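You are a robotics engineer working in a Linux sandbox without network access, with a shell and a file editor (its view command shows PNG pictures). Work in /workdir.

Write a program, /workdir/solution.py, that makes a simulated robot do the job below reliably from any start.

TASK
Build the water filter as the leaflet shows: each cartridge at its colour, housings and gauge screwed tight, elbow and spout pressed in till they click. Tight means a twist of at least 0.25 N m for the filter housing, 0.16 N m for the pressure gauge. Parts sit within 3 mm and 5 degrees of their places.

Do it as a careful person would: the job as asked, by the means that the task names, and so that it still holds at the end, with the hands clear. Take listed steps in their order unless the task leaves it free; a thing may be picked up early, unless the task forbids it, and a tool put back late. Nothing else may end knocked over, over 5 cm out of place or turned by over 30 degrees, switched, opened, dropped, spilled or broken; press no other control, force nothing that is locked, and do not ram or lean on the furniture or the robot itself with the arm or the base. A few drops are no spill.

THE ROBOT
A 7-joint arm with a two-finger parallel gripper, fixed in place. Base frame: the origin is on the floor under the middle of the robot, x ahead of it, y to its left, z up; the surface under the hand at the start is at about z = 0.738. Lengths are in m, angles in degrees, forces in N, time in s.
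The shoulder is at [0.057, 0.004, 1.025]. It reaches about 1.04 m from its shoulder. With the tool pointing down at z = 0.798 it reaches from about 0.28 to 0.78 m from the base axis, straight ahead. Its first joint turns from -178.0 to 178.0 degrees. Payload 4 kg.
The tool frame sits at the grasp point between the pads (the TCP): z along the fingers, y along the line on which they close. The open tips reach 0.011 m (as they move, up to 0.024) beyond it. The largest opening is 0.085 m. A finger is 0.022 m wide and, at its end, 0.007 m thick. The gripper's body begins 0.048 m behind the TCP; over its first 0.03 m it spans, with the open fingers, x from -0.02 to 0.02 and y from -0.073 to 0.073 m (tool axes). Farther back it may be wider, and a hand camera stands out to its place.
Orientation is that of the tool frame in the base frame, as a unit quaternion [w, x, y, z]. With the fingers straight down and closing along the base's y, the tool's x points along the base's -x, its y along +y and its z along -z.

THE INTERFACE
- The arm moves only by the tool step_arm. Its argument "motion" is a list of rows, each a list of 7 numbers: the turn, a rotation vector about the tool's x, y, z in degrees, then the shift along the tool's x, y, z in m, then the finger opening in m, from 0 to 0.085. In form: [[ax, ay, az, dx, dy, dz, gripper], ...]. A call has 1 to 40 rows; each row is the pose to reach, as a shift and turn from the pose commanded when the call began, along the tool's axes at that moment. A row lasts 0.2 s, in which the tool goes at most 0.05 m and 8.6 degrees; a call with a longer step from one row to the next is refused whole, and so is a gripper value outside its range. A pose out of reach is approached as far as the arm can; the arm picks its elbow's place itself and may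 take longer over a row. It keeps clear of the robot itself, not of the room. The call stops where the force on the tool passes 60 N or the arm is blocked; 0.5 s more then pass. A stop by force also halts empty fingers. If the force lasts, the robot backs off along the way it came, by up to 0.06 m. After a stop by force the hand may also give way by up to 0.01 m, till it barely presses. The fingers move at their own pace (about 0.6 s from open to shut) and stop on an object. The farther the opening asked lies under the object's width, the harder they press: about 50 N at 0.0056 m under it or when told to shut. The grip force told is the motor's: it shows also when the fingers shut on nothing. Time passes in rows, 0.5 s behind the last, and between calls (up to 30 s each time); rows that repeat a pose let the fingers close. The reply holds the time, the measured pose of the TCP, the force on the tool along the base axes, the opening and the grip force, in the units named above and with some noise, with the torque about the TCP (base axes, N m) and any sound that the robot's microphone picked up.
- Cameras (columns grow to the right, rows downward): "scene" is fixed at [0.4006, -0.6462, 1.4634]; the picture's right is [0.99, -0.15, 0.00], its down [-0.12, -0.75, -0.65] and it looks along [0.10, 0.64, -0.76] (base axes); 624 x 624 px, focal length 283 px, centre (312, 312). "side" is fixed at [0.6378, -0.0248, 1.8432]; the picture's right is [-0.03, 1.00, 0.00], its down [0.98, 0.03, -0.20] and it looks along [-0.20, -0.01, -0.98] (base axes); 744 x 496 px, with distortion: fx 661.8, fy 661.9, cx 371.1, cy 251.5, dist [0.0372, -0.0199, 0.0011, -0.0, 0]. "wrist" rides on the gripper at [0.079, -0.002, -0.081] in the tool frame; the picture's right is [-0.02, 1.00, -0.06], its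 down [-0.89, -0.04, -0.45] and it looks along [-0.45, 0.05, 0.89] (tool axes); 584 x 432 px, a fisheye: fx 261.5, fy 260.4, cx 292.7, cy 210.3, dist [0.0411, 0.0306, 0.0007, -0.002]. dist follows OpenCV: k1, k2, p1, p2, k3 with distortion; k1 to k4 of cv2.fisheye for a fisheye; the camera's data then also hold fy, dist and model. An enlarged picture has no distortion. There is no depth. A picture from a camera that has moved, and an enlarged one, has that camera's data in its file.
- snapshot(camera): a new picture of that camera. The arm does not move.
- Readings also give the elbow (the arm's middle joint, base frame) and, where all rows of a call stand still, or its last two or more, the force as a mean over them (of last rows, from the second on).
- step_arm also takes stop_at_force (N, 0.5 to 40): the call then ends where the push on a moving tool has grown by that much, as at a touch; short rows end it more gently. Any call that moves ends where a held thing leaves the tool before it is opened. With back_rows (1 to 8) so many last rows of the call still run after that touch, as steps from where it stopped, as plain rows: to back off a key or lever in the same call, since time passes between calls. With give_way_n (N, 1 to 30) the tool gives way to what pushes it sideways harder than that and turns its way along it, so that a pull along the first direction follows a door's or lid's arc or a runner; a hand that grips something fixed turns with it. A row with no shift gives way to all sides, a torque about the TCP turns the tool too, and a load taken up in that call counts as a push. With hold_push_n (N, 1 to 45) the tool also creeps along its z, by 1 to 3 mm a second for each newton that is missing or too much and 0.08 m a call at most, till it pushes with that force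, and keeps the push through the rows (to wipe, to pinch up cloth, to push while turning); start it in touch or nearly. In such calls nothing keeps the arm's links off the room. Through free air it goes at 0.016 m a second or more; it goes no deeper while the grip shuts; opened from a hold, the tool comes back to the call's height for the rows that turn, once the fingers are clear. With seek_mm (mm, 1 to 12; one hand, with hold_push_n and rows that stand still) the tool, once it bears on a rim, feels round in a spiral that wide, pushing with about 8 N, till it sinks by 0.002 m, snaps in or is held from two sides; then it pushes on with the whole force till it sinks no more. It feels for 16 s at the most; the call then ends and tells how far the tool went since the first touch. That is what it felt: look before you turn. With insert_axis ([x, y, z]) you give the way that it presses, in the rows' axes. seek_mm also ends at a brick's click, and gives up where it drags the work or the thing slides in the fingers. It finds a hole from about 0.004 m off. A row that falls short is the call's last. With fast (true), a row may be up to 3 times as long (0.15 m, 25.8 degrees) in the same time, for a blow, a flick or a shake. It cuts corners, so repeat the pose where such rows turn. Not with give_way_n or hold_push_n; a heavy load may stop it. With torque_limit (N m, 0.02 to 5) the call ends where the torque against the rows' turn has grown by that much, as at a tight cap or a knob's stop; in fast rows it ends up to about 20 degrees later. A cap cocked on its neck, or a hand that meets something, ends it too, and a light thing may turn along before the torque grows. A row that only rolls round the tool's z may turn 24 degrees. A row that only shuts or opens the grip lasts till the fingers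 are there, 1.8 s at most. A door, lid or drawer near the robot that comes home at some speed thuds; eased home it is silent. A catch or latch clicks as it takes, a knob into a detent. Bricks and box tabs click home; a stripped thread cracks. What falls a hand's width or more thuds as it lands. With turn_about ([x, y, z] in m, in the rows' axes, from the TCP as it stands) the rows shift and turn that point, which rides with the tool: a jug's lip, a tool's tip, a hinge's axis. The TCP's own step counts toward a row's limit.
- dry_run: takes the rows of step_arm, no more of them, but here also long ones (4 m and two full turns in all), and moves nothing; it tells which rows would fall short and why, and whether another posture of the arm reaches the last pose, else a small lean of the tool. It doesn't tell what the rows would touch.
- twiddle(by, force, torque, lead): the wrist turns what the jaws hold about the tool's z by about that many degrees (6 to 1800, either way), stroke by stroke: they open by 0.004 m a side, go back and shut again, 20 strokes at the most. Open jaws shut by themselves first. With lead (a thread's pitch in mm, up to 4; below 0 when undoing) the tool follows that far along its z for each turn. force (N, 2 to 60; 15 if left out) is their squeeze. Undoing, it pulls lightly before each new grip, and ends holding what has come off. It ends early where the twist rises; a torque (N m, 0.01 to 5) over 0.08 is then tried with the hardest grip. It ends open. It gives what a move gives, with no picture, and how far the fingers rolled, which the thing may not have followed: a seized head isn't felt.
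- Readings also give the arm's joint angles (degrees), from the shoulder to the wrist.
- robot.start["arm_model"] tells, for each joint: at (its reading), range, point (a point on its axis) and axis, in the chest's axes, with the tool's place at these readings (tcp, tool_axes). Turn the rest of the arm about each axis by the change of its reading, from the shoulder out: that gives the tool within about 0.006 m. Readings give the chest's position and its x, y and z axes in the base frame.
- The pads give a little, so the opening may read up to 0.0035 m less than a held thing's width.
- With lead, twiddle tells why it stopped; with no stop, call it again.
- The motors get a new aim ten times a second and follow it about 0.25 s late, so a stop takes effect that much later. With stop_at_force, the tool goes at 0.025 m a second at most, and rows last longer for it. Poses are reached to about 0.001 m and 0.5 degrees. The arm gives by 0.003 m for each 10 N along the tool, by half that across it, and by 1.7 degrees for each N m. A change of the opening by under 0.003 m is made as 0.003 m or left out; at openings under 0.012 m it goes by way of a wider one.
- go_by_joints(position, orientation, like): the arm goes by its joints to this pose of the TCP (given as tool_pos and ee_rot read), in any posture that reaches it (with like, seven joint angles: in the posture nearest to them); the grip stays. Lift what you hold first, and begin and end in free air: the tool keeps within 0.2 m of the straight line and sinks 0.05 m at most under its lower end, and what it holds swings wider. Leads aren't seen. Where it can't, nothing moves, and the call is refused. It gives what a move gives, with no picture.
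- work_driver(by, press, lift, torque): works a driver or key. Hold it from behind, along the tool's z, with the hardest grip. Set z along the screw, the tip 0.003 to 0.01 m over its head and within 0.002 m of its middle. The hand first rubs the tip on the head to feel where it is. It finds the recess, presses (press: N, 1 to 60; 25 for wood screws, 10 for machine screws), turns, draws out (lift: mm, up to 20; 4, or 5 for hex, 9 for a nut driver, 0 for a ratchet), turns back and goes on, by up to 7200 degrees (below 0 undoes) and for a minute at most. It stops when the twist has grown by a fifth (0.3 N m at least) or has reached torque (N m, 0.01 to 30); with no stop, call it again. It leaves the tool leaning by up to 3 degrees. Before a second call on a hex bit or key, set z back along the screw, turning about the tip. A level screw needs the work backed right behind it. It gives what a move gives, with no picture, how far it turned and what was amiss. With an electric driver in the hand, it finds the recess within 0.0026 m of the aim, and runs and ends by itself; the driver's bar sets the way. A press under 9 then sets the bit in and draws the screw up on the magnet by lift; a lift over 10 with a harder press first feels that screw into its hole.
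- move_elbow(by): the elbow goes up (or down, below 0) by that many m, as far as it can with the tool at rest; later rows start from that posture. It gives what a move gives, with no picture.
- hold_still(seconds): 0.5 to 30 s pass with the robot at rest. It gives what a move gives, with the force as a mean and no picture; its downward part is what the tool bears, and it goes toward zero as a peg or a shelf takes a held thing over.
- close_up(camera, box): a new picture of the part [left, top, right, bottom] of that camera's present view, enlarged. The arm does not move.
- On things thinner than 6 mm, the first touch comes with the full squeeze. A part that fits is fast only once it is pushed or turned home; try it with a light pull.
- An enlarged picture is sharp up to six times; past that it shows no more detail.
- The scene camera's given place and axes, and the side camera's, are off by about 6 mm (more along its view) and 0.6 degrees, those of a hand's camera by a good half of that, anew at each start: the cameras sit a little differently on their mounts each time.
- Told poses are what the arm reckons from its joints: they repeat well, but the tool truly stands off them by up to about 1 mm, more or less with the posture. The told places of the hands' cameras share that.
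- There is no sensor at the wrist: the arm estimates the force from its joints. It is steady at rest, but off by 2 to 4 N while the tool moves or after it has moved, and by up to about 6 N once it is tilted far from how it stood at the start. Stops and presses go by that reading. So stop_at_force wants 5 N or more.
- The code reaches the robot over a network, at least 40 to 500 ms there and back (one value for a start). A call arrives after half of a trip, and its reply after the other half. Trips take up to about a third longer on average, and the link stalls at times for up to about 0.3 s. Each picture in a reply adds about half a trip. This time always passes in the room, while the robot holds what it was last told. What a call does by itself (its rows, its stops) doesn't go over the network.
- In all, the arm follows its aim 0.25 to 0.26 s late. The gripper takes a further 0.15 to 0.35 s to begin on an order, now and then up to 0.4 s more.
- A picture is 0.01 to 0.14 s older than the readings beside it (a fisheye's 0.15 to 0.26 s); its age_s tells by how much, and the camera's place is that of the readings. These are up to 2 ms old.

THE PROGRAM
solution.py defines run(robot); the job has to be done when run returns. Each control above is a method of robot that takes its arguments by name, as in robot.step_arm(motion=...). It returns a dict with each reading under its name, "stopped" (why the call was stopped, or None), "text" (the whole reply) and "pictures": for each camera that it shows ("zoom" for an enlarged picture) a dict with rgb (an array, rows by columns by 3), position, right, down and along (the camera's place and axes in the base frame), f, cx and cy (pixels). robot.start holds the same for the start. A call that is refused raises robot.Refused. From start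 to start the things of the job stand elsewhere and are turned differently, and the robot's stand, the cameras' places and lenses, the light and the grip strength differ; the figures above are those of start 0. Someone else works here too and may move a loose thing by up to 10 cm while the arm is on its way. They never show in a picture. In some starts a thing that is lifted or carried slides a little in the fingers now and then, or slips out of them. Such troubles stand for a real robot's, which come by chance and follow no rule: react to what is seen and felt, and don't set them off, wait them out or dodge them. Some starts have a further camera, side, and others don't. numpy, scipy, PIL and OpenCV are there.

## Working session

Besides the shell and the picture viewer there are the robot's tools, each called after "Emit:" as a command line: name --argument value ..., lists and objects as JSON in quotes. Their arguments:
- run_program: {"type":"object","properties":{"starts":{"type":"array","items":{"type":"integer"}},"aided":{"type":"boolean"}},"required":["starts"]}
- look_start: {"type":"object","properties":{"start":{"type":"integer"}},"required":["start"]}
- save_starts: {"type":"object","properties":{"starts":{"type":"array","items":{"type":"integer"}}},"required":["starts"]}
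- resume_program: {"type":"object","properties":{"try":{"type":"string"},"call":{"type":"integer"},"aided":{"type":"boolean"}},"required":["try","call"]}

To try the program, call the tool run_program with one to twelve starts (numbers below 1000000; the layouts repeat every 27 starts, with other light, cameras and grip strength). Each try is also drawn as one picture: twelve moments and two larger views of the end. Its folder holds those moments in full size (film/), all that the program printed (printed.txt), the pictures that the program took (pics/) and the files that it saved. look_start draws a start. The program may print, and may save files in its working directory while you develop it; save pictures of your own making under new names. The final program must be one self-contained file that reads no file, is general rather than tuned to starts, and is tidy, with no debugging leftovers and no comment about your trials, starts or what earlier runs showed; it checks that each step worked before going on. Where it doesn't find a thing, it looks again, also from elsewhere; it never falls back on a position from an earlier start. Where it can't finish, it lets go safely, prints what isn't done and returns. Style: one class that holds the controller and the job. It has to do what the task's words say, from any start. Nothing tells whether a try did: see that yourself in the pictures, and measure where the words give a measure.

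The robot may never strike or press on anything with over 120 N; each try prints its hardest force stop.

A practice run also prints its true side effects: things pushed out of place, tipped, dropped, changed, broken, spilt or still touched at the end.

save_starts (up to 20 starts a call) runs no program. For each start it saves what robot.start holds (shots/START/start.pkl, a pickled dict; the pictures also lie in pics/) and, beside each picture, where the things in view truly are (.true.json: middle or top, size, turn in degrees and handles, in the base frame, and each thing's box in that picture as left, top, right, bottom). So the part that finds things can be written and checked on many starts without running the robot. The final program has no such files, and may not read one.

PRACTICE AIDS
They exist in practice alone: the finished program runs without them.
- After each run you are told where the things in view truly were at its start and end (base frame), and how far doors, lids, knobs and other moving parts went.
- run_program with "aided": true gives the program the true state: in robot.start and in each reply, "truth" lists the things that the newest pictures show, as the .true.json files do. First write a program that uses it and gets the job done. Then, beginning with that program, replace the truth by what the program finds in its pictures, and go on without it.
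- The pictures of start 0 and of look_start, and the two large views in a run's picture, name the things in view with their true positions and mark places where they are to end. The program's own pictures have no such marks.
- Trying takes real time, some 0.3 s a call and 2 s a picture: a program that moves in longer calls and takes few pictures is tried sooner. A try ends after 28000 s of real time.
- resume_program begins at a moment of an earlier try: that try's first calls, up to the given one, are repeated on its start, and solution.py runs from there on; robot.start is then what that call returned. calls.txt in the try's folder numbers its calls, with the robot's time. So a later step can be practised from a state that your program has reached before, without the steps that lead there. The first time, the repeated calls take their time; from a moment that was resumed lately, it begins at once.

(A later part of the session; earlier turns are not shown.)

```bash
cd /workdir && cat src/a_shapes.py src/c_plan.py
```

```text
"""Assembles the three-stage water filter.

Every thing is modelled as a few convex solids. The same solids serve as outlines to find it in the
pictures of the wrist camera and as obstacles when grips and paths are chosen.
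"""
from functools import lru_cache, partial
from itertools import islice, permutations, product
from types import SimpleNamespace as Record

import cv2
import numpy as np
from scipy.sparse.csgraph import dijkstra
from scipy.spatial.transform import Rotation

MM = 0.001
X, Y, Z = np.eye(3)
SHOULDER = np.array([0.06, 0, 1.025])


# ---------------------------------------------------------------------------------------------- poses

def turn(axis, degrees):
    """The 4 x 4 pose that turns about an axis through the origin."""
    pose = np.eye(4)
    pose[:3, :3] = cv2.Rodrigues(np.asarray(axis, float) * np.radians(degrees))[0]
    return pose


def shift(vector):
    pose = np.eye(4)
    pose[:3, 3] = vector
    return pose


def inverse(pose):
    return np.linalg.inv(pose)


def apply(pose, points):
    return np.asarray(points) @ pose[:3, :3].T + pose[:3, 3]


def norm(vectors):
    return np.linalg.norm(vectors, axis=-1)


def unit(vectors):
    return vectors / (norm(vectors)[..., None] + 1e-12)


def angle(a, b):
    return np.degrees(np.arccos(np.clip(unit(a) @ unit(b), -1, 1)))


def heading(vector):
    return np.degrees(np.arctan2(vector[1], vector[0]))


def wrap(degrees):
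    return (degrees + 180) % 360 - 180


def rotation_vector(pose):
    return Rotation.from_matrix(pose[:3, :3]).as_rotvec(degrees=True)


def changed(record, **fields):
    return Record(**{**vars(record), **fields})


# ---------------------------------------------------------------------------------------------- shapes

# Every solid is bounded by planes with these normals; the last is that of the leaflet's page.
FACES = np.array([(turn(Z, a) @ turn(Y, e))[:3, 0] for a in range(0, 360, 15) for e in (-45, 0, 45)]
                 + [Z, -Z, -turn(X, -30)[:3, 1]])
CIRCLE = np.array([turn(Z, a)[:3, 0] for a in np.arange(0, 360, 7.5)])


def lathe(*profile, at=(0, 0)):
    """Corner points of a round solid from its (radius, height) pairs."""
    return np.vstack([radius * CIRCLE + (*at, height) for radius, height in profile])


def box(xs, ys, zs):
    return np.array(list(product(xs, ys, zs)), float)


def rod(start, end, radius, across):
    """Corner points of a cylinder that juts 1 mm past both ends; `across` is any direction square to it."""
    along = unit(np.subtract(end, start))
    rim = radius * CIRCLE[::3, :2] @ [across, np.cross(along, across)]
    return np.vstack([rim + start - along, rim + end + along])


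# Nominal sizes in mm. The whole kit is larger or smaller by one factor, which is measured on the base.
BOSSES = [(-100, 35), (0, 35), (100, 35)]
LABELS = [(x, -3, 34.2) for x, _ in BOSSES]
PORTS = {"elbow": (-128, -45.2), "gauge": (-50, -45.2), "spout": (128, -45.2)}
BARE_SPOTS = [(0, -35), (45, -25)]
PLATE_TOP, PORT_TOP, BLOCK_TOP, REST_TOP = 34, 51, 26, 17
BLOCK_HOLES = [(0, -85), (0, 0), (0, 85)]
NECK = [(0, 0, 57), (0, 0, 129.5), (0, -4.8, 142.6), (0, -17, 151), (0, -29, 153), (0, -45.4, 151.8),
        (0, -54.5, 143.6), (0, -56, 130), (0, -56, 118.5)]

# Each solid has a material; a solid without one is an obstacle whose outline isn't looked for.
SHAPES = {
    "base": [("plate", box((-159.5, 159.5), (-74.8, 74.8), (5.5, 32.2)))]
    + [(None, lathe((24.1, PLATE_TOP), (24.1, 49), (22.4, PORT_TOP), at=at)) for at in BOSSES]
    + [(None, lathe((5.5, PORT_TOP), (4.3, 59.5), at=at)) for at in BOSSES]
    + [("hole", lathe((20.2, PORT_TOP), at=at)) for at in BOSSES]
    + [("label", box((x - 17, x + 17), (y - 4.5, y + 4.5), (z,))) for x, y, z in LABELS]
    + [(material, lathe((11.1, 35.5), (11.1, 51.5), at=at))
       for material, at in zip(("blue", "brass", None), PORTS.values())]
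    + [("hole", lathe((radius, PORT_TOP), at=at)) for radius, at in zip((5.4, 5.1, 4.8), PORTS.values())],
    "ring": [("red", lathe((27.5, 0), (28.9, 1), (28.9, 3), (27.5, 4))), ("not red", lathe((24.4, 2)))],
    "cartridge": [("core", lathe((17.3, 0), (18.9, 1.3), (18.9, 98.7), (17.3, 100))),
                  ("hole", lathe((6.5, 0.7))), ("hole", lathe((6.5, 99.3)))],
    "housing": [("collar", lathe((28.3, 0), (28.3, 18))), (None, lathe((26.8, 18), (26.8, 102))),
                ("blue", lathe((26.8, 102), (26.8, 109.2), (20.8, 115))),
                ("blue", np.vstack([box((-19.5, 19.5), (-5.6, 5.6), (114, 128)),
                                    box((-17.5, 17.5), (-4.6, 4.6), (130,))]))],
    "gauge": [("steel", lathe((18, 22.2), (20.15, 24.2), (20.15, 38.7))), ("rim", lathe((20.15, 38.7))),
              ("dial", lathe((18.3, 38.9))), ("hole", lathe((1.8, 39))), ("back", lathe((18, 22.2))),
              ("brass", lathe((3.6, 0), (4.4, 1), (4.4, 14))), ("brass", lathe((8.5, 12.5), (8.5, 22.2)))],
    "elbow": [("blue", lathe((8.75, 15.5), (8.75, 41.8), (6, 44.6))), ("blue", lathe((4.5, 0), (4.5, 17))),
              ("barb", rod((-6, 0, 34.5), (-31, 0, 34.5), 4.3, Y))],
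    "spout": [("chrome", lathe((9, 17), (9, 57), (6, 59))), ("chrome", lathe((4.4, 0), (4.4, 19)))]
    + [("chrome", rod(a, b, 4.45, X)) for a, b in zip(NECK, NECK[1:])],
    "block": [("wood", box((-30, 30), (-115, 115), (0, BLOCK_TOP)))]
    + [("hole", lathe((5.7, BLOCK_TOP), at=at)) for at in BLOCK_HOLES],
    "pads": [("pad", box((-10.3, 11.9), (42.45 * side, 48.7 * side), (-26.3, 10.9))) for side in (1, -1)],
    "rest": [(None, box((-135, 135), (-21, 21), (0, REST_TOP)))],
    "leaflet": [("paper", np.array([(x, y, z) for x in (-210, 210) for y, z in ((-96, 0), (57, 265))], float)),
                (None, np.array([(x, y, z) for x in (-210, 210) for y, z in ((-96, 0), (57, 265), (96, 0))], float))],
}

PARTS = {"ring": 3, "cartridge": 3, "housing": 3, "gauge": 1, "elbow": 1, "spout": 1}
ROUND = ("ring", "cartridge", "housing", "gauge")

# How a material's edge shows: the picture's channel and the sign of the step inward (0 for either).
BLUES = ("blue", "collar", "barb")
EDGES = {**dict.fromkeys(BLUES, ("navy", 1)), "brass": ("blue", -1), "red": ("red", 1), "not red": ("red", -1),
         "hole": ("light", -1), "dial": ("light", 1)}
EDGES_FROM_ABOVE = {**EDGES, **dict.fromkeys(BLUES, ("blue", 1)), "steel": ("light", 1), "back": ("light", 1)}
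ANY_EDGE = ("rgb", 0)


def make_shape(solids, scale):
    corners = [points * MM * scale for _, points in solids]
    cloud = np.vstack(corners)
    middle = (cloud.min(0) + cloud.max(0)) / 2
    skin = [np.linspace(*np.split(points[::4 if len(points) > 12 else 1], 2), 6).reshape(-1, 3) for points in corners]
    return Record(materials=[material for material, _ in solids], corners=corners, cloud=cloud, skin=np.vstack(skin),
                  planes=np.array([(points @ FACES.T).max(0) for points in corners]),
                  middle=middle, half=cloud.max(0) - middle, radius=norm(cloud - middle).max())


@lru_cache(maxsize=None)
def shape_of(kind, scale):
    return make_shape(SHAPES[kind], scale)


def make_thing(kind, pose, scale):
    scale = 1.0 if kind in ("leaflet", "rest") else scale
    tilt = {"ring": 3, "spout": 3, "gauge": 2, "elbow": 1.5, "housing": 0.7}.get(kind, 0.3)
    return Record(kind=kind, pose=pose, scale=scale, shape=shape_of(kind, scale), score=0.0, hint=0.6,
                  slack=(5, 5, 1.5, tilt, tilt, 10))


def middle_of(thing):
    return apply(thing.pose, thing.shape.middle)


def distance_to(thing, points):
    """How far each point lies outside the thing; below zero inside it."""
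    heights = apply(inverse(thing.pose), points) @ FACES.T
    return np.min([(heights - planes).max(-1) for planes in thing.shape.planes], axis=0)


def pierce(shape, points, eye, margin):
    """For the lines from points to an eye, how far along each one leaves each solid; -inf where it misses."""
    slope = (unit(eye - points) @ FACES.T + 1e-9).astype(np.float32)[:, None]
    reach = (shape.planes + margin - (points @ FACES.T)[:, None]).astype(np.float32) / slope
    enters = np.where(slope < 0, reach, -np.inf).max(-1)
    leaves = np.where(slope > 0, reach, np.inf).min(-1)
    return np.where(enters < np.minimum(leaves, norm(eye - points)[:, None]), leaves, -np.inf)


def tip_reach(gap):
    """How far the finger tips stand beyond the TCP at an opening."""
    return np.sqrt(0.05715 ** 2 - (gap / 2 - 0.00585) ** 2) - 0.0335


def finger_solids(gap):
    """Corner points, in the tool frame, of the parts of the gripper that the wrist camera sees."""
    half, tip = gap / 2 / MM, tip_reach(gap) / MM
    joint = box((-13.5, 13.5), (half + 1, half + 31), (tip - 57, tip - 38))
    finger = [box((-11, 11), (half, half + 7.5), (tip - 38, tip)), box((-8, 8), (half, half + 13), (tip - 38, tip - 8)),
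              np.vstack([box((-8, 8), (half + 7, half + 13), (tip - 38, tip - 22)), joint]),
              np.vstack([joint, box((-19.5, 19.5), (5, 72), (-95, -72))])]
    palm = [box((-38, 38), (0, 42), (-110, -70)), box((-20, 20), (0, 25), (-70, -54))]
    return [points * (1, side, 1) * MM for points in finger + palm for side in (1, -1)]


# ---------------------------------------------------------------------------------------------- reaching

UPPER_ARM, FOREARM, WRIST_TO_TCP = 0.4208, 0.3144, 0.3097
JOINT_LIMITS = np.array([(-93, 93), (-10, 120), (-65, 65), (14, 140), (-166, 166), (-112, 112), (-166, 166)])
LEVERS = np.array([3, 3, 2, 2, 1.5, 1.5, 0.5])  # roughly how far each joint moves the hand, one against the other
HAND_DOWN = turn(Y, 180)
STAND_OFF = 0.045  # how far the hand goes straight toward a grip and away from it
ROOMY = 0.03  # a distance from things that needs no further thought
BODY_RADIUS = 0.17  # nearer to the shoulder than this, the hand meets the robot itself
WORK_RADIUS = 0.85  # farther from it than this, there may be walls and things that aren't modelled


def pinch(leans, contact, past, width, bearings=None, across=Y, cost=0):
    """A kind of grip, in the part's frame and in mm.

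    The fingers close `across` the part at the point `contact`, where it has that `width`, and their tips reach `past`
    it. The hand may lean about the closing line, and stand at the `bearings` round the part's axis (None for any).
    """
    frame = turn(unit(np.cross(Y, across)), angle(Y, across))
    return [Record(frame=frame @ turn(Y, lean), contact=np.array(contact), past=past, width=width, bearings=bearings,
                   cost=cost) for lean in leans]


GRIPS = {
    "ring": [grip for tilt in (0, -25, 25)
             for grip in pinch([0], (0, 25.5, 2), 1.8, 7, across=turn(X, tilt)[:3, 1], cost=abs(tilt) / 5)],
    "cartridge": pinch(range(0, 91, 15), 85 * Z, 9, 37) + pinch((105, 120, 135), 50 * Z, 9, 37),
    "housing": pinch([0], 105 * Z, 12, 53.6) + pinch((20, 35, 45, 60, 75, 90), 92 * Z, 10, 53.6)
    + pinch((105, 120, 135), 55 * Z, 10, 53.6),
    "gauge": pinch((0, 180), 31 * Z, 5, 40) + pinch(range(15, 91, 15), 31 * Z, 7, 40)
    + pinch([120], 24 * Z, 6.5, 40) + pinch((135, 150), 21.5 * Z, 10.5, 40),
    "elbow": pinch(range(-30, 31, 15), (4, 0, 33), 8, 17.5, (-11, 0, 11))
    + pinch(range(-30, 31, 15), (4, 0, 33), 8, 17.5, (-22, 22), cost=2.5)
    + pinch([45], 11 * Z, 0, 17.5) + pinch([60], 14.5 * Z, 2.5, 17.5) + pinch((75, 90), 16.5 * Z, 5, 17.5)
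    + pinch(range(60, 136, 15), 22 * Z, 4, 17.5)
    + [grip for x in (-5, 0, 6) for grip in pinch((-9, 9, 171, 189), (x, 0, 22.3), 6, 44.6, [0], Z, cost=1.5)]
    + [grip for z in (29, 34.5, 40) for grip in pinch((-90, 90), (-11.5, 0, z), 6, 40.7, [0], X, cost=1.5)],
    "spout": pinch((0, 25), 124 * Z, 10, 9, (-90, 90)) + pinch([50], 95 * Z, 8, 9)
    + pinch([45], 38 * Z, 0, 18) + pinch([60], 40 * Z, 3, 18) + pinch((90, 120), 42 * Z, 5, 18)
    + [grip for z in (85, 118) for grip in pinch((70, 90, 110), z * Z, 4.5, 9, (0, 180), cost=3)]
    + pinch((-90, 90), NECK[4], 4.5, 9, [0], Z, cost=3),
}


def tool_pose(joints):
    a, b, c, d, e, f, g = joints
    return (shift(SHOULDER) @ turn(Z, a) @ turn(Y, b) @ turn(Z, -c) @ shift(UPPER_ARM * Z) @ turn(Y, d) @ turn(Z, -e)
            @ shift(FOREARM * Z) @ turn(Y, f) @ turn(Z, 180 - g) @ shift(WRIST_TO_TCP * Z))


def postures(tool):
    """Joint angles, with the elbow up or nearly so, that put the tool at a pose."""
    wrist = apply(tool, -WRIST_TO_TCP * Z) - SHOULDER
    span, along = norm(wrist), unit(wrist)
    if not 0.2 < span < UPPER_ARM + FOREARM:
        return []
    foot = (span ** 2 + UPPER_ARM ** 2 - FOREARM ** 2) / (2 * span)
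    rise = np.sqrt(UPPER_ARM ** 2 - foot ** 2) * unit(Z - along * along[2])
    found = []
    for swivel in (0, -25, 25):
        elbow = foot * along + apply(turn(along, swivel), rise)
        a, b, d = heading(elbow), angle(elbow, Z), angle(elbow, wrist - elbow)
        upper = turn(Z, a) @ turn(Y, b)
        c = heading(upper[:3, :3].T @ (wrist - elbow))
        hand = (upper @ turn(Z, c) @ turn(Y, d))[:3, :3].T @ tool[:3, :3]
        found += [(a, b, -c, d, -heading(side * hand[:, 2]), side * angle(hand[:, 2], Z), heading(side * hand[2]))
                  for side in (1, -1)]
    lowest, highest = JOINT_LIMITS.T
    return [joints for joints in np.array(found) if np.all((lowest < joints) & (joints < highest))]


def strain(joints):
    """How awkward a posture is: elbow swung aside, wrist twisted, joints near their limits."""
    margins = abs(JOINT_LIMITS - joints[:, None]).min(1)
    return abs(joints) @ (0, 0, 0.015, 0, 0.003, 0, 0.002) + np.exp(-margins / 8).sum()


def follow(joints, poses):
    """The postures that carry on from one through nearby poses, as far as there are any."""
    chain = [joints]
    for pose in poses:
        nearest = min(postures(pose), key=lambda other: norm(other - chain[-1]), default=None)
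        if nearest is None or abs(nearest - chain[-1]).max() > 45:
            break
        chain.append(nearest)
    return chain[1:]


def easiest_posture(poses):
    """The posture at the first pose from which the others are reached most easily, and its strain."""
    chains = [[joints, *follow(joints, poses[1:])] for joints in postures(poses[0])]
    return min(((chain[0], max(map(strain, chain))) for chain in chains if len(chain) == len(poses)),
               key=lambda option: option[1], default=(None, np.inf))


def raised(joints, height):
    """A posture like this one with the tool higher up; where the arm is too short for that, the shoulder lifts it."""
    if height <= 0:
        return joints
    straight_up = follow(joints, [shift(part * Z) @ tool_pose(joints) for part in (height / 2, height)])
    return straight_up[1] if len(straight_up) == 2 else raised(joints, height - 0.04) - (0, 3, 0, 0, 0, 0, 0)


def halfway(start, end):
    """A posture about midway between two, in which the wrist isn't stretched straight."""
    options = [start + share * (end - start) for share in (0.5, 0.35, 0.65)]
    return max(options, key=lambda joints: min(abs(joints[5]), 20))


def hops(start, end):
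    """Cuts a move by the joints into pieces in which the tool neither dips nor swings wide."""
    track = np.array([tool_pose(joints)[:3, 3] for joints in np.linspace(start, end, 9)])
    dip = track[[0, -1], 2].min() - track[:, 2].min()
    if dip < 0.02 and norm(track - np.linspace(track[0], track[-1], 9)).max() < 0.13:
        return [end]
    return hops(start, halfway(start, end)) + hops(halfway(start, end), end)


def waypoints(start, goal):
    """Postures that a path may lead through, each with a toll: drawn in, over the ends, and scattered round them."""
    middle, dice = halfway(start, goal), np.random.default_rng(0)
    points = [(np.r_[middle[0], shoulder, 0, 100, middle[4:]], 100 - shoulder) for shoulder in (32, 12)]
    for end in (start, goal):
        points += [(raised(end, height), 100 * height) for height in (0.05, 0.1, 0.16, 0.23, 0.32)]
        points += [(joints, 30) for joints in follow(end, [tool_pose(end) @ shift(-0.06 * Z)])]
        points += [((end + spread * dice.normal((0, -1, 0, 0, 0, 0, 0))).clip(*JOINT_LIMITS.T), 150)
                   for spread in np.geomspace(2, 30, 25)]
    return points


def find_path(start, goal, is_clear):
    """The legs of the shortest chain of postures that are all clear, or None; a leg is tested only when wanted."""
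    passable = [(joints, toll) for joints, toll in waypoints(start, goal) if is_clear(joints, joints)]
    nodes, tolls = map(np.array, zip((start, 1), (goal, 1), *passable))
    lengths = norm((nodes - nodes[:, None]) * LEVERS / 3) + tolls
    while True:
        before, chain = dijkstra(lengths, indices=0, return_predecessors=True)[1], [1]
        if before[1] < 0:
            return None
        while chain[0]:
            chain.insert(0, before[chain[0]])
        blocked = next(((a, b) for a, b in zip(chain, chain[1:]) if not is_clear(nodes[a], nodes[b])), None)
        if blocked is None:
            return list(zip(nodes[chain], nodes[chain[1:]]))
        lengths[blocked] = np.inf


def outreach(spheres, poses):
    """How near to the shoulder's upright axis the spheres get, and how far from it."""
    radii = np.array([norm((apply(pose, spheres[:, :3]) - SHOULDER)[:, :2]) for pose in poses])
    return (radii - spheres[:, 3]).min(), (radii + spheres[:, 3]).max()


def pad_points(gap):
    """Points on both finger pads, in the tool frame."""
    ys = [side * (gap / 2 / MM + depth) for side in (1, -1) for depth in (0, 7.5)]
    return box((-11, -5.5, 0, 5.5, 11), ys, tip_reach(gap) / MM - np.arange(0, 38, 6)) * MM


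def hand_spheres(gap, camera):
    """The hand, its camera and the wrist as rows of x, y, z and radius in the tool frame."""
    half, tip = gap / 2 / MM, tip_reach(gap) / MM
    joint = (half + 26, tip - 50)
    links = [(8, np.linspace((half + 6, tip - 34), joint, 3)), (8, np.linspace(joint, (61, -75), 5)),
             (8, np.linspace((62, -85), (35, -90), 3)), (14, np.linspace((half + 8, tip - 46), (13, -80), 4))]
    fingers = [(front * x, side * y, z, 8) for x, line in links for y, z in line
               for front in (1, -1) for side in (1, -1)]
    body = [(0, 15, -78, 24), (0, -15, -78, 24), (0, 0, -112, 44), (0, 0, -140, 46), (0, 0, -310, 60),
            *[(0, 0, z, 52) for z in range(-175, -300, -30)], *[(68, y, -147, 24) for y in (-30, 0, 30)],
            (55, 0, -110, 22), (*camera / MM, 30)]
    backs = [(*point, 0) for point in box((-7, 0, 7), (-half - 12.5, half + 12.5), tip - np.arange(9, 30, 6))]
    return np.vstack([np.pad(pad_points(gap), ((0, 0), (0, 1))), np.array(backs + fingers + body) * MM])


def clearances(spheres, poses, obstacles, table):
    """The least distance of the spheres, at each pose (columns), from the table and each obstacle (rows)."""
    points = np.array([apply(pose, spheres[:, :3]) for pose in poses])
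    radii = np.broadcast_to(spheres[:, 3], points.shape[:2])
    rows = [(points[..., 2] - radii - table).min(1)]
    for thing in obstacles:
        room = (abs(apply(inverse(thing.pose), points) - thing.shape.middle) - thing.shape.half).max(-1) - radii
        near = room < ROOMY
        if near.any():
            room[near] = distance_to(thing, points[near]) - radii[near]
        rows.append(room.min(1))
    return np.minimum(rows, ROOMY)


def crowding(spheres, poses, obstacles, table):
    """A cost that grows as the spheres come near things and is infinite where they touch."""
    room = clearances(spheres, poses, obstacles, table).min(1)
    return np.inf if room.min() < 0.3 * MM else 2 * np.exp(-room[1:] / 0.005).sum()


def grips_on(part, table):
    """All ways to take the part, each with the tool's pose in the part's frame."""
    upward = heading(part.pose[2, :3])
    for (index, style), roll in product(enumerate(GRIPS[part.kind]), (0, 180)):
        width = style.width * MM * part.scale
        for bearing in style.bearings or upward + np.arange(0, 360, 15):
            local = (turn(Z, bearing) @ shift(style.contact * MM * part.scale) @ style.frame @ HAND_DOWN @ turn(Z, roll)
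                     @ shift((style.past * MM - tip_reach(width)) * Z))
            tool = part.pose @ local
            askew = abs(tool[2, 1]) - 0.4 * (part.kind == "ring")
            if tool[2, 2] < -0.2 and askew < 0.3:
                too_deep = max(0, table + 0.8 * MM - apply(tool, pad_points(width))[:, 2].min()) / -tool[2, 2]
                if too_deep < 4 * MM:
                    yield Record(local=local @ shift(-too_deep * Z), width=width, family=(index, roll),
                                 cost=style.cost + too_deep / 0.005 + 4 * (askew > 0.2))


def regrip_strain(part):
    """How awkward it is to come at a lying part slantwise over its head."""
    over = shift(middle_of(part)) @ turn(Z, heading(part.pose[:, 2])) @ turn(Y, 45) @ shift(0.08 * Z) @ HAND_DOWN
    return min(3, *(easiest_posture([over @ turn(Z, roll)])[1] for roll in (0, 180)))


def hides_own_foot(part, eye):
    """Whether, from an eye in the part's frame, its foot lies behind the rest of it."""
    if part.kind == "spout":
        return angle(eye[:2], -Y[:2]) < 25
    return part.kind in ("cartridge", "housing") and norm(eye[:2]) < 0.055


def slant(tool):
    """A cost for the tool's lean from straight down."""
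    return (angle(tool[:3, 2], -Z) / 60) ** 2
```

```bash
cd /workdir && sed -n 1,400p src/d_job.py
```

```text
# ---------------------------------------------------------------------------------------------- the job

# Heights of a part's foot over the table, in nominal mm: where it first comes to rest in its seat, and when home.
SEATED = {"ring": (34, 34), "cartridge": (34, 34), "housing": (49.7, 37.2), "gauge": (44.3, 39.7),
          "elbow": (37.6, 35.5), "spout": (35.1, 33.1)}
STEMS = {"gauge": 13, "elbow": 15.5, "spout": 18}
TWIST = {"housing": (0.42, 0.58), "gauge": (0.29, 0.44)}  # N m: the least that is accepted, and what is aimed for
SEARCH_ORDER = ("leaflet", "block", "housing", "cartridge", "ring", "elbow", "spout", "gauge")
RECOIL = 0.8 * MM  # how far the finger tips seem to stand off a surface after a touch
SEEN, SURE = 0.4, 0.55  # agreement of outline and picture from which a thing counts as seen, and as beyond doubt


class FilterBuilder:
    """Controls the arm and builds the filter. A step that goes wrong raises RuntimeError and is begun anew."""

    def __init__(self, robot):
        self.robot = robot
        self.reading = robot.start
        self.aim = self.tool
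        self.opening = 0.085
        self.sounds = ""
        self.mount = np.eye(4)
        self.lens = make_view(robot.start["pictures"]["wrist"], self.tool, self.gap, self.mount)
        self.camera = inverse(self.tool) @ self.lens.pose
        self.table = 0.738
        self.base = None
        self.things = []
        self.held = None
        self.last_held_at = None
        self.mirages = []
        self.grip_family = None
        self.failed_grips = []
        self.waits = []
        self.surveys = 0
        self.table_area = None
        self.seats = [Record(kind=kind, at=at, part=None, colour=None) for kind in PARTS
                      for at in ([PORTS[kind]] if kind in PORTS else sorted(BOSSES, key=lambda at: abs(at[0])))]

    # ------------------------------------------------------------------ the arm

    @property
    def tool(self):
        pose = shift(self.reading["tool_pos"])
        pose[:3, :3] = Rotation.from_quat(np.roll(self.reading["ee_rot"], -1)).as_matrix()
        return pose

    @property
    def joints(self):
        return np.array(self.reading["joint angles"])

    @property
    def gap(self):
        return self.reading["finger_gap"]

    def step(self, rows, **options):
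        """Runs rows of turn and shift at the present opening; tells whether they were stopped."""
        reply = self.robot.step_arm(motion=[[*map(float, row), float(self.opening)] for row in rows], **options)
        self.note(reply, self.aim @ shift(rows[-1][3:]) @ turn(rows[-1][:3], 1))
        return reply["stopped"] is not None

    def note(self, reply, aim):
        """Takes in a reply, and keeps track of the commanded pose from which the next rows count."""
        self.reading = reply
        self.aim = self.tool if reply["stopped"] else aim
        self.sounds += str(reply.get("heard") or "")
        if self.held:
            self.last_held_at = np.r_[self.tool[:2, 3], self.table + 0.03]
            if self.gap < 0.4 * self.held.width or "left the tool" in str(reply["stopped"]):
                kind, self.held = self.held.kind, None
                raise RuntimeError(f"the {kind} slipped out of the fingers")

    def pause(self):
        self.note(self.robot.hold_still(seconds=0.5), self.aim)

    def set_fingers(self, opening):
        self.opening = min(opening, 0.085)
        self.step([np.zeros(6)])

    def way_to(self, target):
        step = inverse(self.aim) @ target
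        return np.r_[rotation_vector(step), step[:3, 3]]

    def short_of(self, target):
        """How far the tool has yet to go along its axis to a pose."""
        return (inverse(self.tool) @ target)[2, 3]

    def move(self, target, pace=0.02, **options):
        """Goes straight to a pose."""
        way = self.way_to(target)
        count = int(max(norm(way[:3]) / 8, norm(way[3:]) / pace)) + 1
        if self.step(np.linspace(0, way, count + 1)[1:], **options):
            raise RuntimeError(f"a move was stopped: {self.reading['stopped']}")
        lag = self.way_to(self.tool)
        if norm(self.reading["force"]) < 7 and (norm(lag[:3]) > 0.9 or norm(lag[3:]) > 1.4 * MM):
            self.aim = self.tool

    def align(self, target):
        """Goes straight to a pose and corrects what is left over."""
        for _ in range(3):
            way = self.way_to(target)
            if norm(way[:3]) > 0.2 or norm(way[3:]) > 0.2 * MM:
                self.move(target)

    def feel(self, target, firmly=False):
        """Goes straight to a pose, the last bit slowly; tells whether a touch stopped it.

        The jolt of setting off can pass for a touch, so after a stop right at the beginning it goes on more firmly.
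        """
        way, start = self.way_to(target), self.tool[:3, 3]
        length = norm(way[3:])
        left = np.r_[np.arange(0, 6 * MM, MM), np.arange(6 * MM, 0.17, 5 * MM)]
        touched = self.step(np.outer(1 - left[left < length][::-1] / length, way), stop_at_force=11 if firmly else 8)
        early = norm(self.tool[:3, 3] - start) < (5 * MM if length > 0.025 else MM)
        return self.feel(target, True) if touched and early and not firmly else touched

    def swing(self, joints, halvings=4):
        """Goes to a posture by the joints; a refused way is cut in halves, and its smallest pieces go straight."""
        pose = tool_pose(joints)
        position, orientation = pose[:3, 3].tolist(), np.roll(Rotation.from_matrix(pose[:3, :3]).as_quat(), 1).tolist()
        try:
            self.note(self.robot.go_by_joints(position=position, orientation=orientation, like=joints.tolist()), pose)
        except self.robot.Refused:
            if halvings:
                self.swing(halfway(self.joints, joints), halvings - 1)
                self.swing(joints, halvings - 1)
            else:
                self.move(pose)
        if self.reading["stopped"]:
            raise RuntimeError(f"a move was stopped: {self.reading['stopped']}")

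    def obstacles(self, but=None):
        """All known things, leaving out one and, with a ring that lies on it, the rest."""
        support = "rest" if but and self.lies_on_rest(but) else None
        return [thing for thing in (self.base, *self.things) if thing and thing is not but and thing.kind != support]

    def lies_on_rest(self, thing):
        return thing.kind == "ring" and thing.pose[2, 3] > self.table + 0.01

    def hand(self, gap):
        return hand_spheres(gap, self.camera[:3, 3])

    def loaded_hand(self):
        load = [np.pad(apply(self.held.pose, self.held.shape.skin), ((0, 0), (0, 1)))] if self.held else []
        return np.vstack([self.hand(self.gap), *load])

    def route(self, goal):
        """The postures along a low path that keeps hand and load well clear, or failing that just clear."""
        spheres, ends = self.loaded_hand(), [tool_pose(self.joints), tool_pose(goal)]
        end_room = clearances(spheres, ends, self.obstacles(), self.table).min(0) - 2 * MM
        inmost, outmost = outreach(spheres, ends)

        @lru_cache(maxsize=None)
        def room_and_need(first, last):
            count = int(max(abs(np.subtract(last, first)) * LEVERS) / 4) + 2
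            poses = np.array([tool_pose(joints) for joints in np.linspace(first, last, count)])
            near, far = outreach(spheres, poses)
            if near < min(BODY_RADIUS, inmost - 0.03) or far > max(WORK_RADIUS, outmost + 0.03):
                return -np.inf, 0
            need = np.min([room + 0.1 * norm((poses - end)[:, :3, 3]) for room, end in zip(end_room, ends)], axis=0)
            return clearances(spheres, poses, self.obstacles(), self.table).min(0), np.minimum(need, 0.025)

        def is_clear(caution, first, last):
            room, need = room_and_need(tuple(first), tuple(last))
            return np.all(room >= np.minimum(need, caution * need))

        paths = (find_path(self.joints, goal, partial(is_clear, caution)) for caution in (0.9, 0.5, 0.15))
        legs = next(filter(None, paths), None)
        if legs is None:
            raise RuntimeError("there is no clear path")
        return [joints for leg in legs for joints in hops(*leg)]

    def travel(self, goal):
        """Goes to a posture round all obstacles."""
        for joints in self.route(goal):
            self.swing(joints)

    # ------------------------------------------------------------------ looking

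    def picture(self, points=None, of_load=False):
        """A view from where the hand is: all of it, or enlarged round some points."""
        self.pause()
        if points is None:
            reply = self.robot.snapshot(camera="wrist")
        else:
            lens = changed(self.lens, pose=self.tool @ self.camera @ self.mount)
            size, scale = np.array(lens.free.shape[::-1]), pixel_size(lens, points.mean(0))
            pixels = project(lens, points).clip(0, size)
            half = np.clip(max(np.ptp(pixels, axis=0).max() / 2 + 0.02 / scale, 0.055 / scale), 48, 190)
            centre = np.clip((pixels.min(0) + pixels.max(0)) / 2, half, size - half)
            reply = self.robot.close_up(camera="wrist", box=np.r_[centre - half, centre + half].astype(int).tolist())
        picture, = reply["pictures"].values()
        return make_view(picture, self.tool, self.gap, self.mount, None if of_load else self.held)

    def viewpoint(self, target, bearing, lean, distance, roll=0):
        """The tool's pose that looks at a point past the fingers; the bearing counts from straight outward."""
        sight = turn(Z, heading(target - SHOULDER)) @ turn(turn(Z, bearing)[:3, 1], -lean) @ turn(Z, 180 + roll)
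        return shift(target) @ sight @ HAND_DOWN @ shift(-distance * Z) @ turn(Y, 10) @ shift(-self.camera[:3, 3])

    def look_round(self, thing, count=2):
        """Enlarged views of a thing from clearly different sides, where least hides it."""
        target, others, views = middle_of(thing), self.obstacles(but=thing), []
        points = apply(thing.pose, thing.shape.skin)
        options = []
        for bearing, lean, distance in product(range(0, 360, 45), (18, 35, 48), (0.26, 0.36)):
            tool = self.viewpoint(target, bearing, lean, distance)
            joints, cost = easiest_posture([tool])
            if cost < np.inf and clearances(self.loaded_hand(), [tool], [thing, *others], self.table).min() >= ROOMY:
                eye = apply(tool, self.camera[:3, 3])
                cost += 4 * np.mean(is_hidden(points[::7], eye, others)) + 5 * distance + lean / 60
                options.append((cost, joints, eye))
        while options and len(views) < count:
            _, joints, eye = min(options, key=lambda option: option[0] + abs(option[1] - self.joints).max() / 150)
            if self.attempt(self.travel, joints):
                views.append(self.picture(points))
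            options = [option for option in options if angle(option[2] - target, eye - target) > 32]
        if not views:
            raise RuntimeError(f"there is no place to look at the {thing.kind} from")
        return views

    def sweep(self, radius, lean, bearings):
        """Wide views along an arc high over the table.

        After a setback there are also enlarged ones of where a part may have fallen, and after more, of all below.
        """
        views = []
        for bearing in bearings:
            eye = shift((*SHOULDER[:2], self.table + 0.45)) @ turn(Z, bearing) @ shift(radius * X)
            joints, cost = easiest_posture([eye @ turn(Y, -lean) @ turn(X, 180) @ shift(-self.camera[:3, 3])])
            if cost < np.inf:
                self.travel(joints)
                views.append(self.picture())
                below = eye[:3, 3] - 0.42 * Z
                if self.failed_grips and self.last_held_at is not None and norm(self.last_held_at - below) < 0.3:
                    views.append(self.picture(self.last_held_at + 0.17 * CIRCLE))
                elif len(self.failed_grips) > 1:
                    views.append(self.picture(below + 0.17 * CIRCLE))
        return views

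    def find_base(self, offset=0):
        """Finds the base, looking from further places if need be; gives the views."""
        views = []
        for radius, bearings in ((0.55, (40, 5, -30)), (0.66, (-20, 20, 60)), (0.47, (60, 20, -20))):
            views += self.sweep(radius, 15, np.add(bearings, offset))
            chart = make_map(views, (0.1, -0.6), (1.0, 0.8), 0.006)
            models = [self.base] if self.base else [make_thing("base", shift(self.table * Z), scale)
                                                    for scale in (0.92, 0.95, 0.98, 1.01, 1.04, 1.07)]
            fits = [fit(views, guess, (10, 10, 8, 0.3, 0.3, 5), (12, 8, 6, 4, 3, 2), camera_slack=0 if self.base else 4)
                    for model in models for guess in propose(chart, model, 2)]
            best = max(fits, key=lambda base: base.score, default=None)
            if best and best.score > 0.5:
                on_table = shift((*best.pose[:2, 3], self.table)) @ turn(Z, heading(best.pose[:, 0]))
                self.base = changed(best, pose=on_table) if self.base else best
                return views
        raise RuntimeError("the base isn't in sight")

    def reseat_camera(self, views, correction):
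        self.mount = self.mount @ correction
        for view in views:
            view.pose = view.pose @ correction

    def calibrate(self, views, camera_slack=4, table=None):
        """Measures the kit's scale and the camera's seat on the empty base, and the table's height unless given."""
        if table:
            self.base.pose[2, 3] = table
        slack = (10, 10, 0 if table else 10, 0.1, 0.1, 3)
        self.base = fit(views, self.base, slack, (12, 8, 6, 4, 2, 1.5, 1), camera_slack=camera_slack)
        self.table = self.base.pose[2, 3]
        self.reseat_camera(views, self.base.mount)

    def sight_pads(self, views):
        """Corrects the camera's seat so that the open finger pads appear where they are; tells whether they show.

        They stand still in the wide views, so a mean of these shows them against a plain ground.
        """
        wide = [view for view in views if view.fisheye is not None]
        mean = changed(wide[0], pose=self.camera @ self.mount, free=np.ones_like(wide[0].free),
                       colours=np.mean([view.colours for view in wide], axis=0).astype(np.uint16))
        fits = [fit([mean], make_thing("pads", shift(nudge * MM), 1.0), (3, 3, 3, 0, 0, 0), (4, 3, 2, 1.5, 1, 1))
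                for nudge in box((0, -3, 3), [0], (0, -3, 3))]
        pads = max(fits, key=lambda thing: thing.score)
        if pads.score > SURE:
            self.reseat_camera(views, inverse(pads.pose @ mean.pose) @ mean.pose)
        return pads.score > SURE

    def feel_table_height(self):
        """The table's height from two light touches on the base plate, or the one seen unless they agree."""
        spheres, options, errors = self.hand(0), [], []
        for at, roll in product(BARE_SPOTS, range(0, 360, 30)):
            tool = self.spot_on(self.base, at, PLATE_TOP) @ turn(Z, roll) @ HAND_DOWN @ shift(-tip_reach(0) * Z)
            poses = [tool @ shift(-back * Z) for back in (STAND_OFF, 0.015, -0.01)]
            joints, cost = easiest_posture(poses)
            options.append((cost + crowding(spheres, poses, self.things, self.table), joints, tool))
        cost, joints, tool = min(options, key=lambda option: option[0])
        if cost == np.inf:
            return self.table
        self.set_fingers(0)
        self.travel(joints)
        while len(errors) < 2 and self.feel(shift((errors[0] - 5 * MM if errors else -0.014) * Z) @ tool):
            errors.append(self.short_of(tool))
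            self.move(shift((errors[-1] + 3 * MM) * Z) @ tool)
        self.move(shift(STAND_OFF * Z) @ tool, pace=0.01)
        self.set_fingers(0.085)
        return self.table + (errors[1] - RECOIL if len(errors) == 2 and np.ptp(errors) < MM else 0)

    def study_base(self, wide_views):
        """Calibrates on close views of the base, the pads and a touch; reads the colour of each cartridge's place."""
        views = []
        for stand in ((0, 28, 0.42, 0), (70, 30, 0.3, -20), (0, 5, 0.28, -100), (0, 12, 0.36, 150), (-70, 30, 0.3, 30)):
            tool = self.viewpoint(middle_of(self.base), *stand)
            joints, cost = easiest_posture([tool])
            if cost < np.inf and clearances(self.hand(self.gap), [tool], self.obstacles(), self.table).min() >= ROOMY:
                self.travel(joints)
                views.append(self.picture(apply(self.base.pose, self.base.shape.cloud)))
        self.calibrate(views + wide_views)
        camera_slack = 0.03 if self.sight_pads(views + wide_views) else 4
        self.calibrate(views + wide_views, camera_slack)
        felt = self.feel_table_height()
        self.calibrate(views + wide_views, camera_slack, np.clip(self.table, felt - 0.7 * MM, felt + 0.7 * MM))
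        for seat in self.open_seats("cartridge"):
            label = box((-10, 0, 10), (-2, 2), (0,)) + LABELS[BOSSES.index(seat.at)]
            seat.colour = colour_at(views, apply(self.base.pose, label * MM * self.base.scale))

    def survey(self):
        """Looks over the whole table, from other places each time, and finds all that is on it.

        The work doesn't begin on one look that leaves a thing in doubt, for it may stand in the hand's way.
        """
        self.set_fingers(0.085)
        offset = (0, 8, -8, 4, -4)[self.surveys % 5]
        self.surveys += 1
        views = self.find_base(offset)
        bearing = heading(middle_of(self.base) - SHOULDER) + offset
        views += self.sweep(0.70, 22, bearing + np.array([-45, -25, -5, 15, 35]))
        views += self.sweep(0.45, 12, bearing + np.array([40, 10, -20, -50]))
        if self.table_area is None:
            self.calibrate(views)
            self.take_stock(views)
            self.table_area = None
            self.study_base(views)
            self.things = []
        self.take_stock(views)
        seen = [thing.kind for thing in self.things if thing.score > SEEN]
        if self.surveys == 1 and any(seen.count(kind) < PARTS.get(kind, 1) for kind in SEARCH_ORDER):
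            self.survey()

    def depth_in_area(self, point):
        """How far a point lies inside the piece of the table that the kit was laid out on."""
        if self.table_area is None:
            return 0
        return cv2.pointPolygonTest(self.table_area, tuple(map(float, point[:2])), True)

    def take_stock(self, views):
        """Finds, of each kind, as many things as aren't mounted yet."""
        charts = {cell: make_map(views, (0.05, -0.7), (1.15, 0.95), cell) for cell in (0.003, 0.006)}
        known, self.things = self.things, self.things_of("rest")
        for kind in SEARCH_ORDER:
            count = len(self.open_seats(kind)) if kind in PARTS else 1
            chart = charts[0.006 if kind == "leaflet" else 0.003]
            if kind == "block":
                self.things += self.find_block(chart, known)
            elif count:
                self.things += self.find(kind, count, chart, self.obstacles(), known)
            if kind == "ring":
                self.note_layout()
        for cartridge in self.things_of("cartridge"):
            cartridge.colour = colour_of(best_views(views, cartridge, self.obstacles(but=cartridge), 3), cartridge)

    def note_layout(self):
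        """The seal rest lies under the row of rings, and between the things that are clearly seen there is table."""
        spots = np.array([middle_of(ring) for ring in self.things if self.lies_on_rest(ring)])
        if len(spots) == PARTS["ring"] and not self.things_of("rest"):
            along = np.linalg.svd(spots - spots.mean(0))[2][0]
            pose = shift((*spots.mean(0)[:2], self.table)) @ turn(Z, heading(along))
            self.things.append(make_thing("rest", pose, self.base.scale))
        if self.table_area is None:
            seen = [self.base, *(thing for thing in self.things if thing.score > SEEN)]
            corners = np.vstack([apply(thing.pose, thing.shape.cloud) for thing in seen])
            self.table_area = cv2.convexHull(corners[:, :2].astype(np.float32))

    @property
    def next_kind(self):
        return next((seat.kind for seat in self.seats if seat.part is None), None)

    def things_of(self, kind):
        return [thing for thing in self.things if thing.kind == kind]

    def open_seats(self, kind):
        return [seat for seat in self.seats if seat.kind == kind and seat.part is None]

    def spot_on(self, holder, at, height):
        """The upright pose at nominal coordinates on the base or the block."""
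        return holder.pose @ shift(np.array([*at, height]) * MM * holder.scale)

    def holes_for(self, kind, block):
        """The poses in which a fitting can stand in the block."""
        return [self.spot_on(block, at, BLOCK_TOP - STEMS[kind]) for at in BLOCK_HOLES if kind in STEMS]

    def standing_guesses(self, kind, holes):
```

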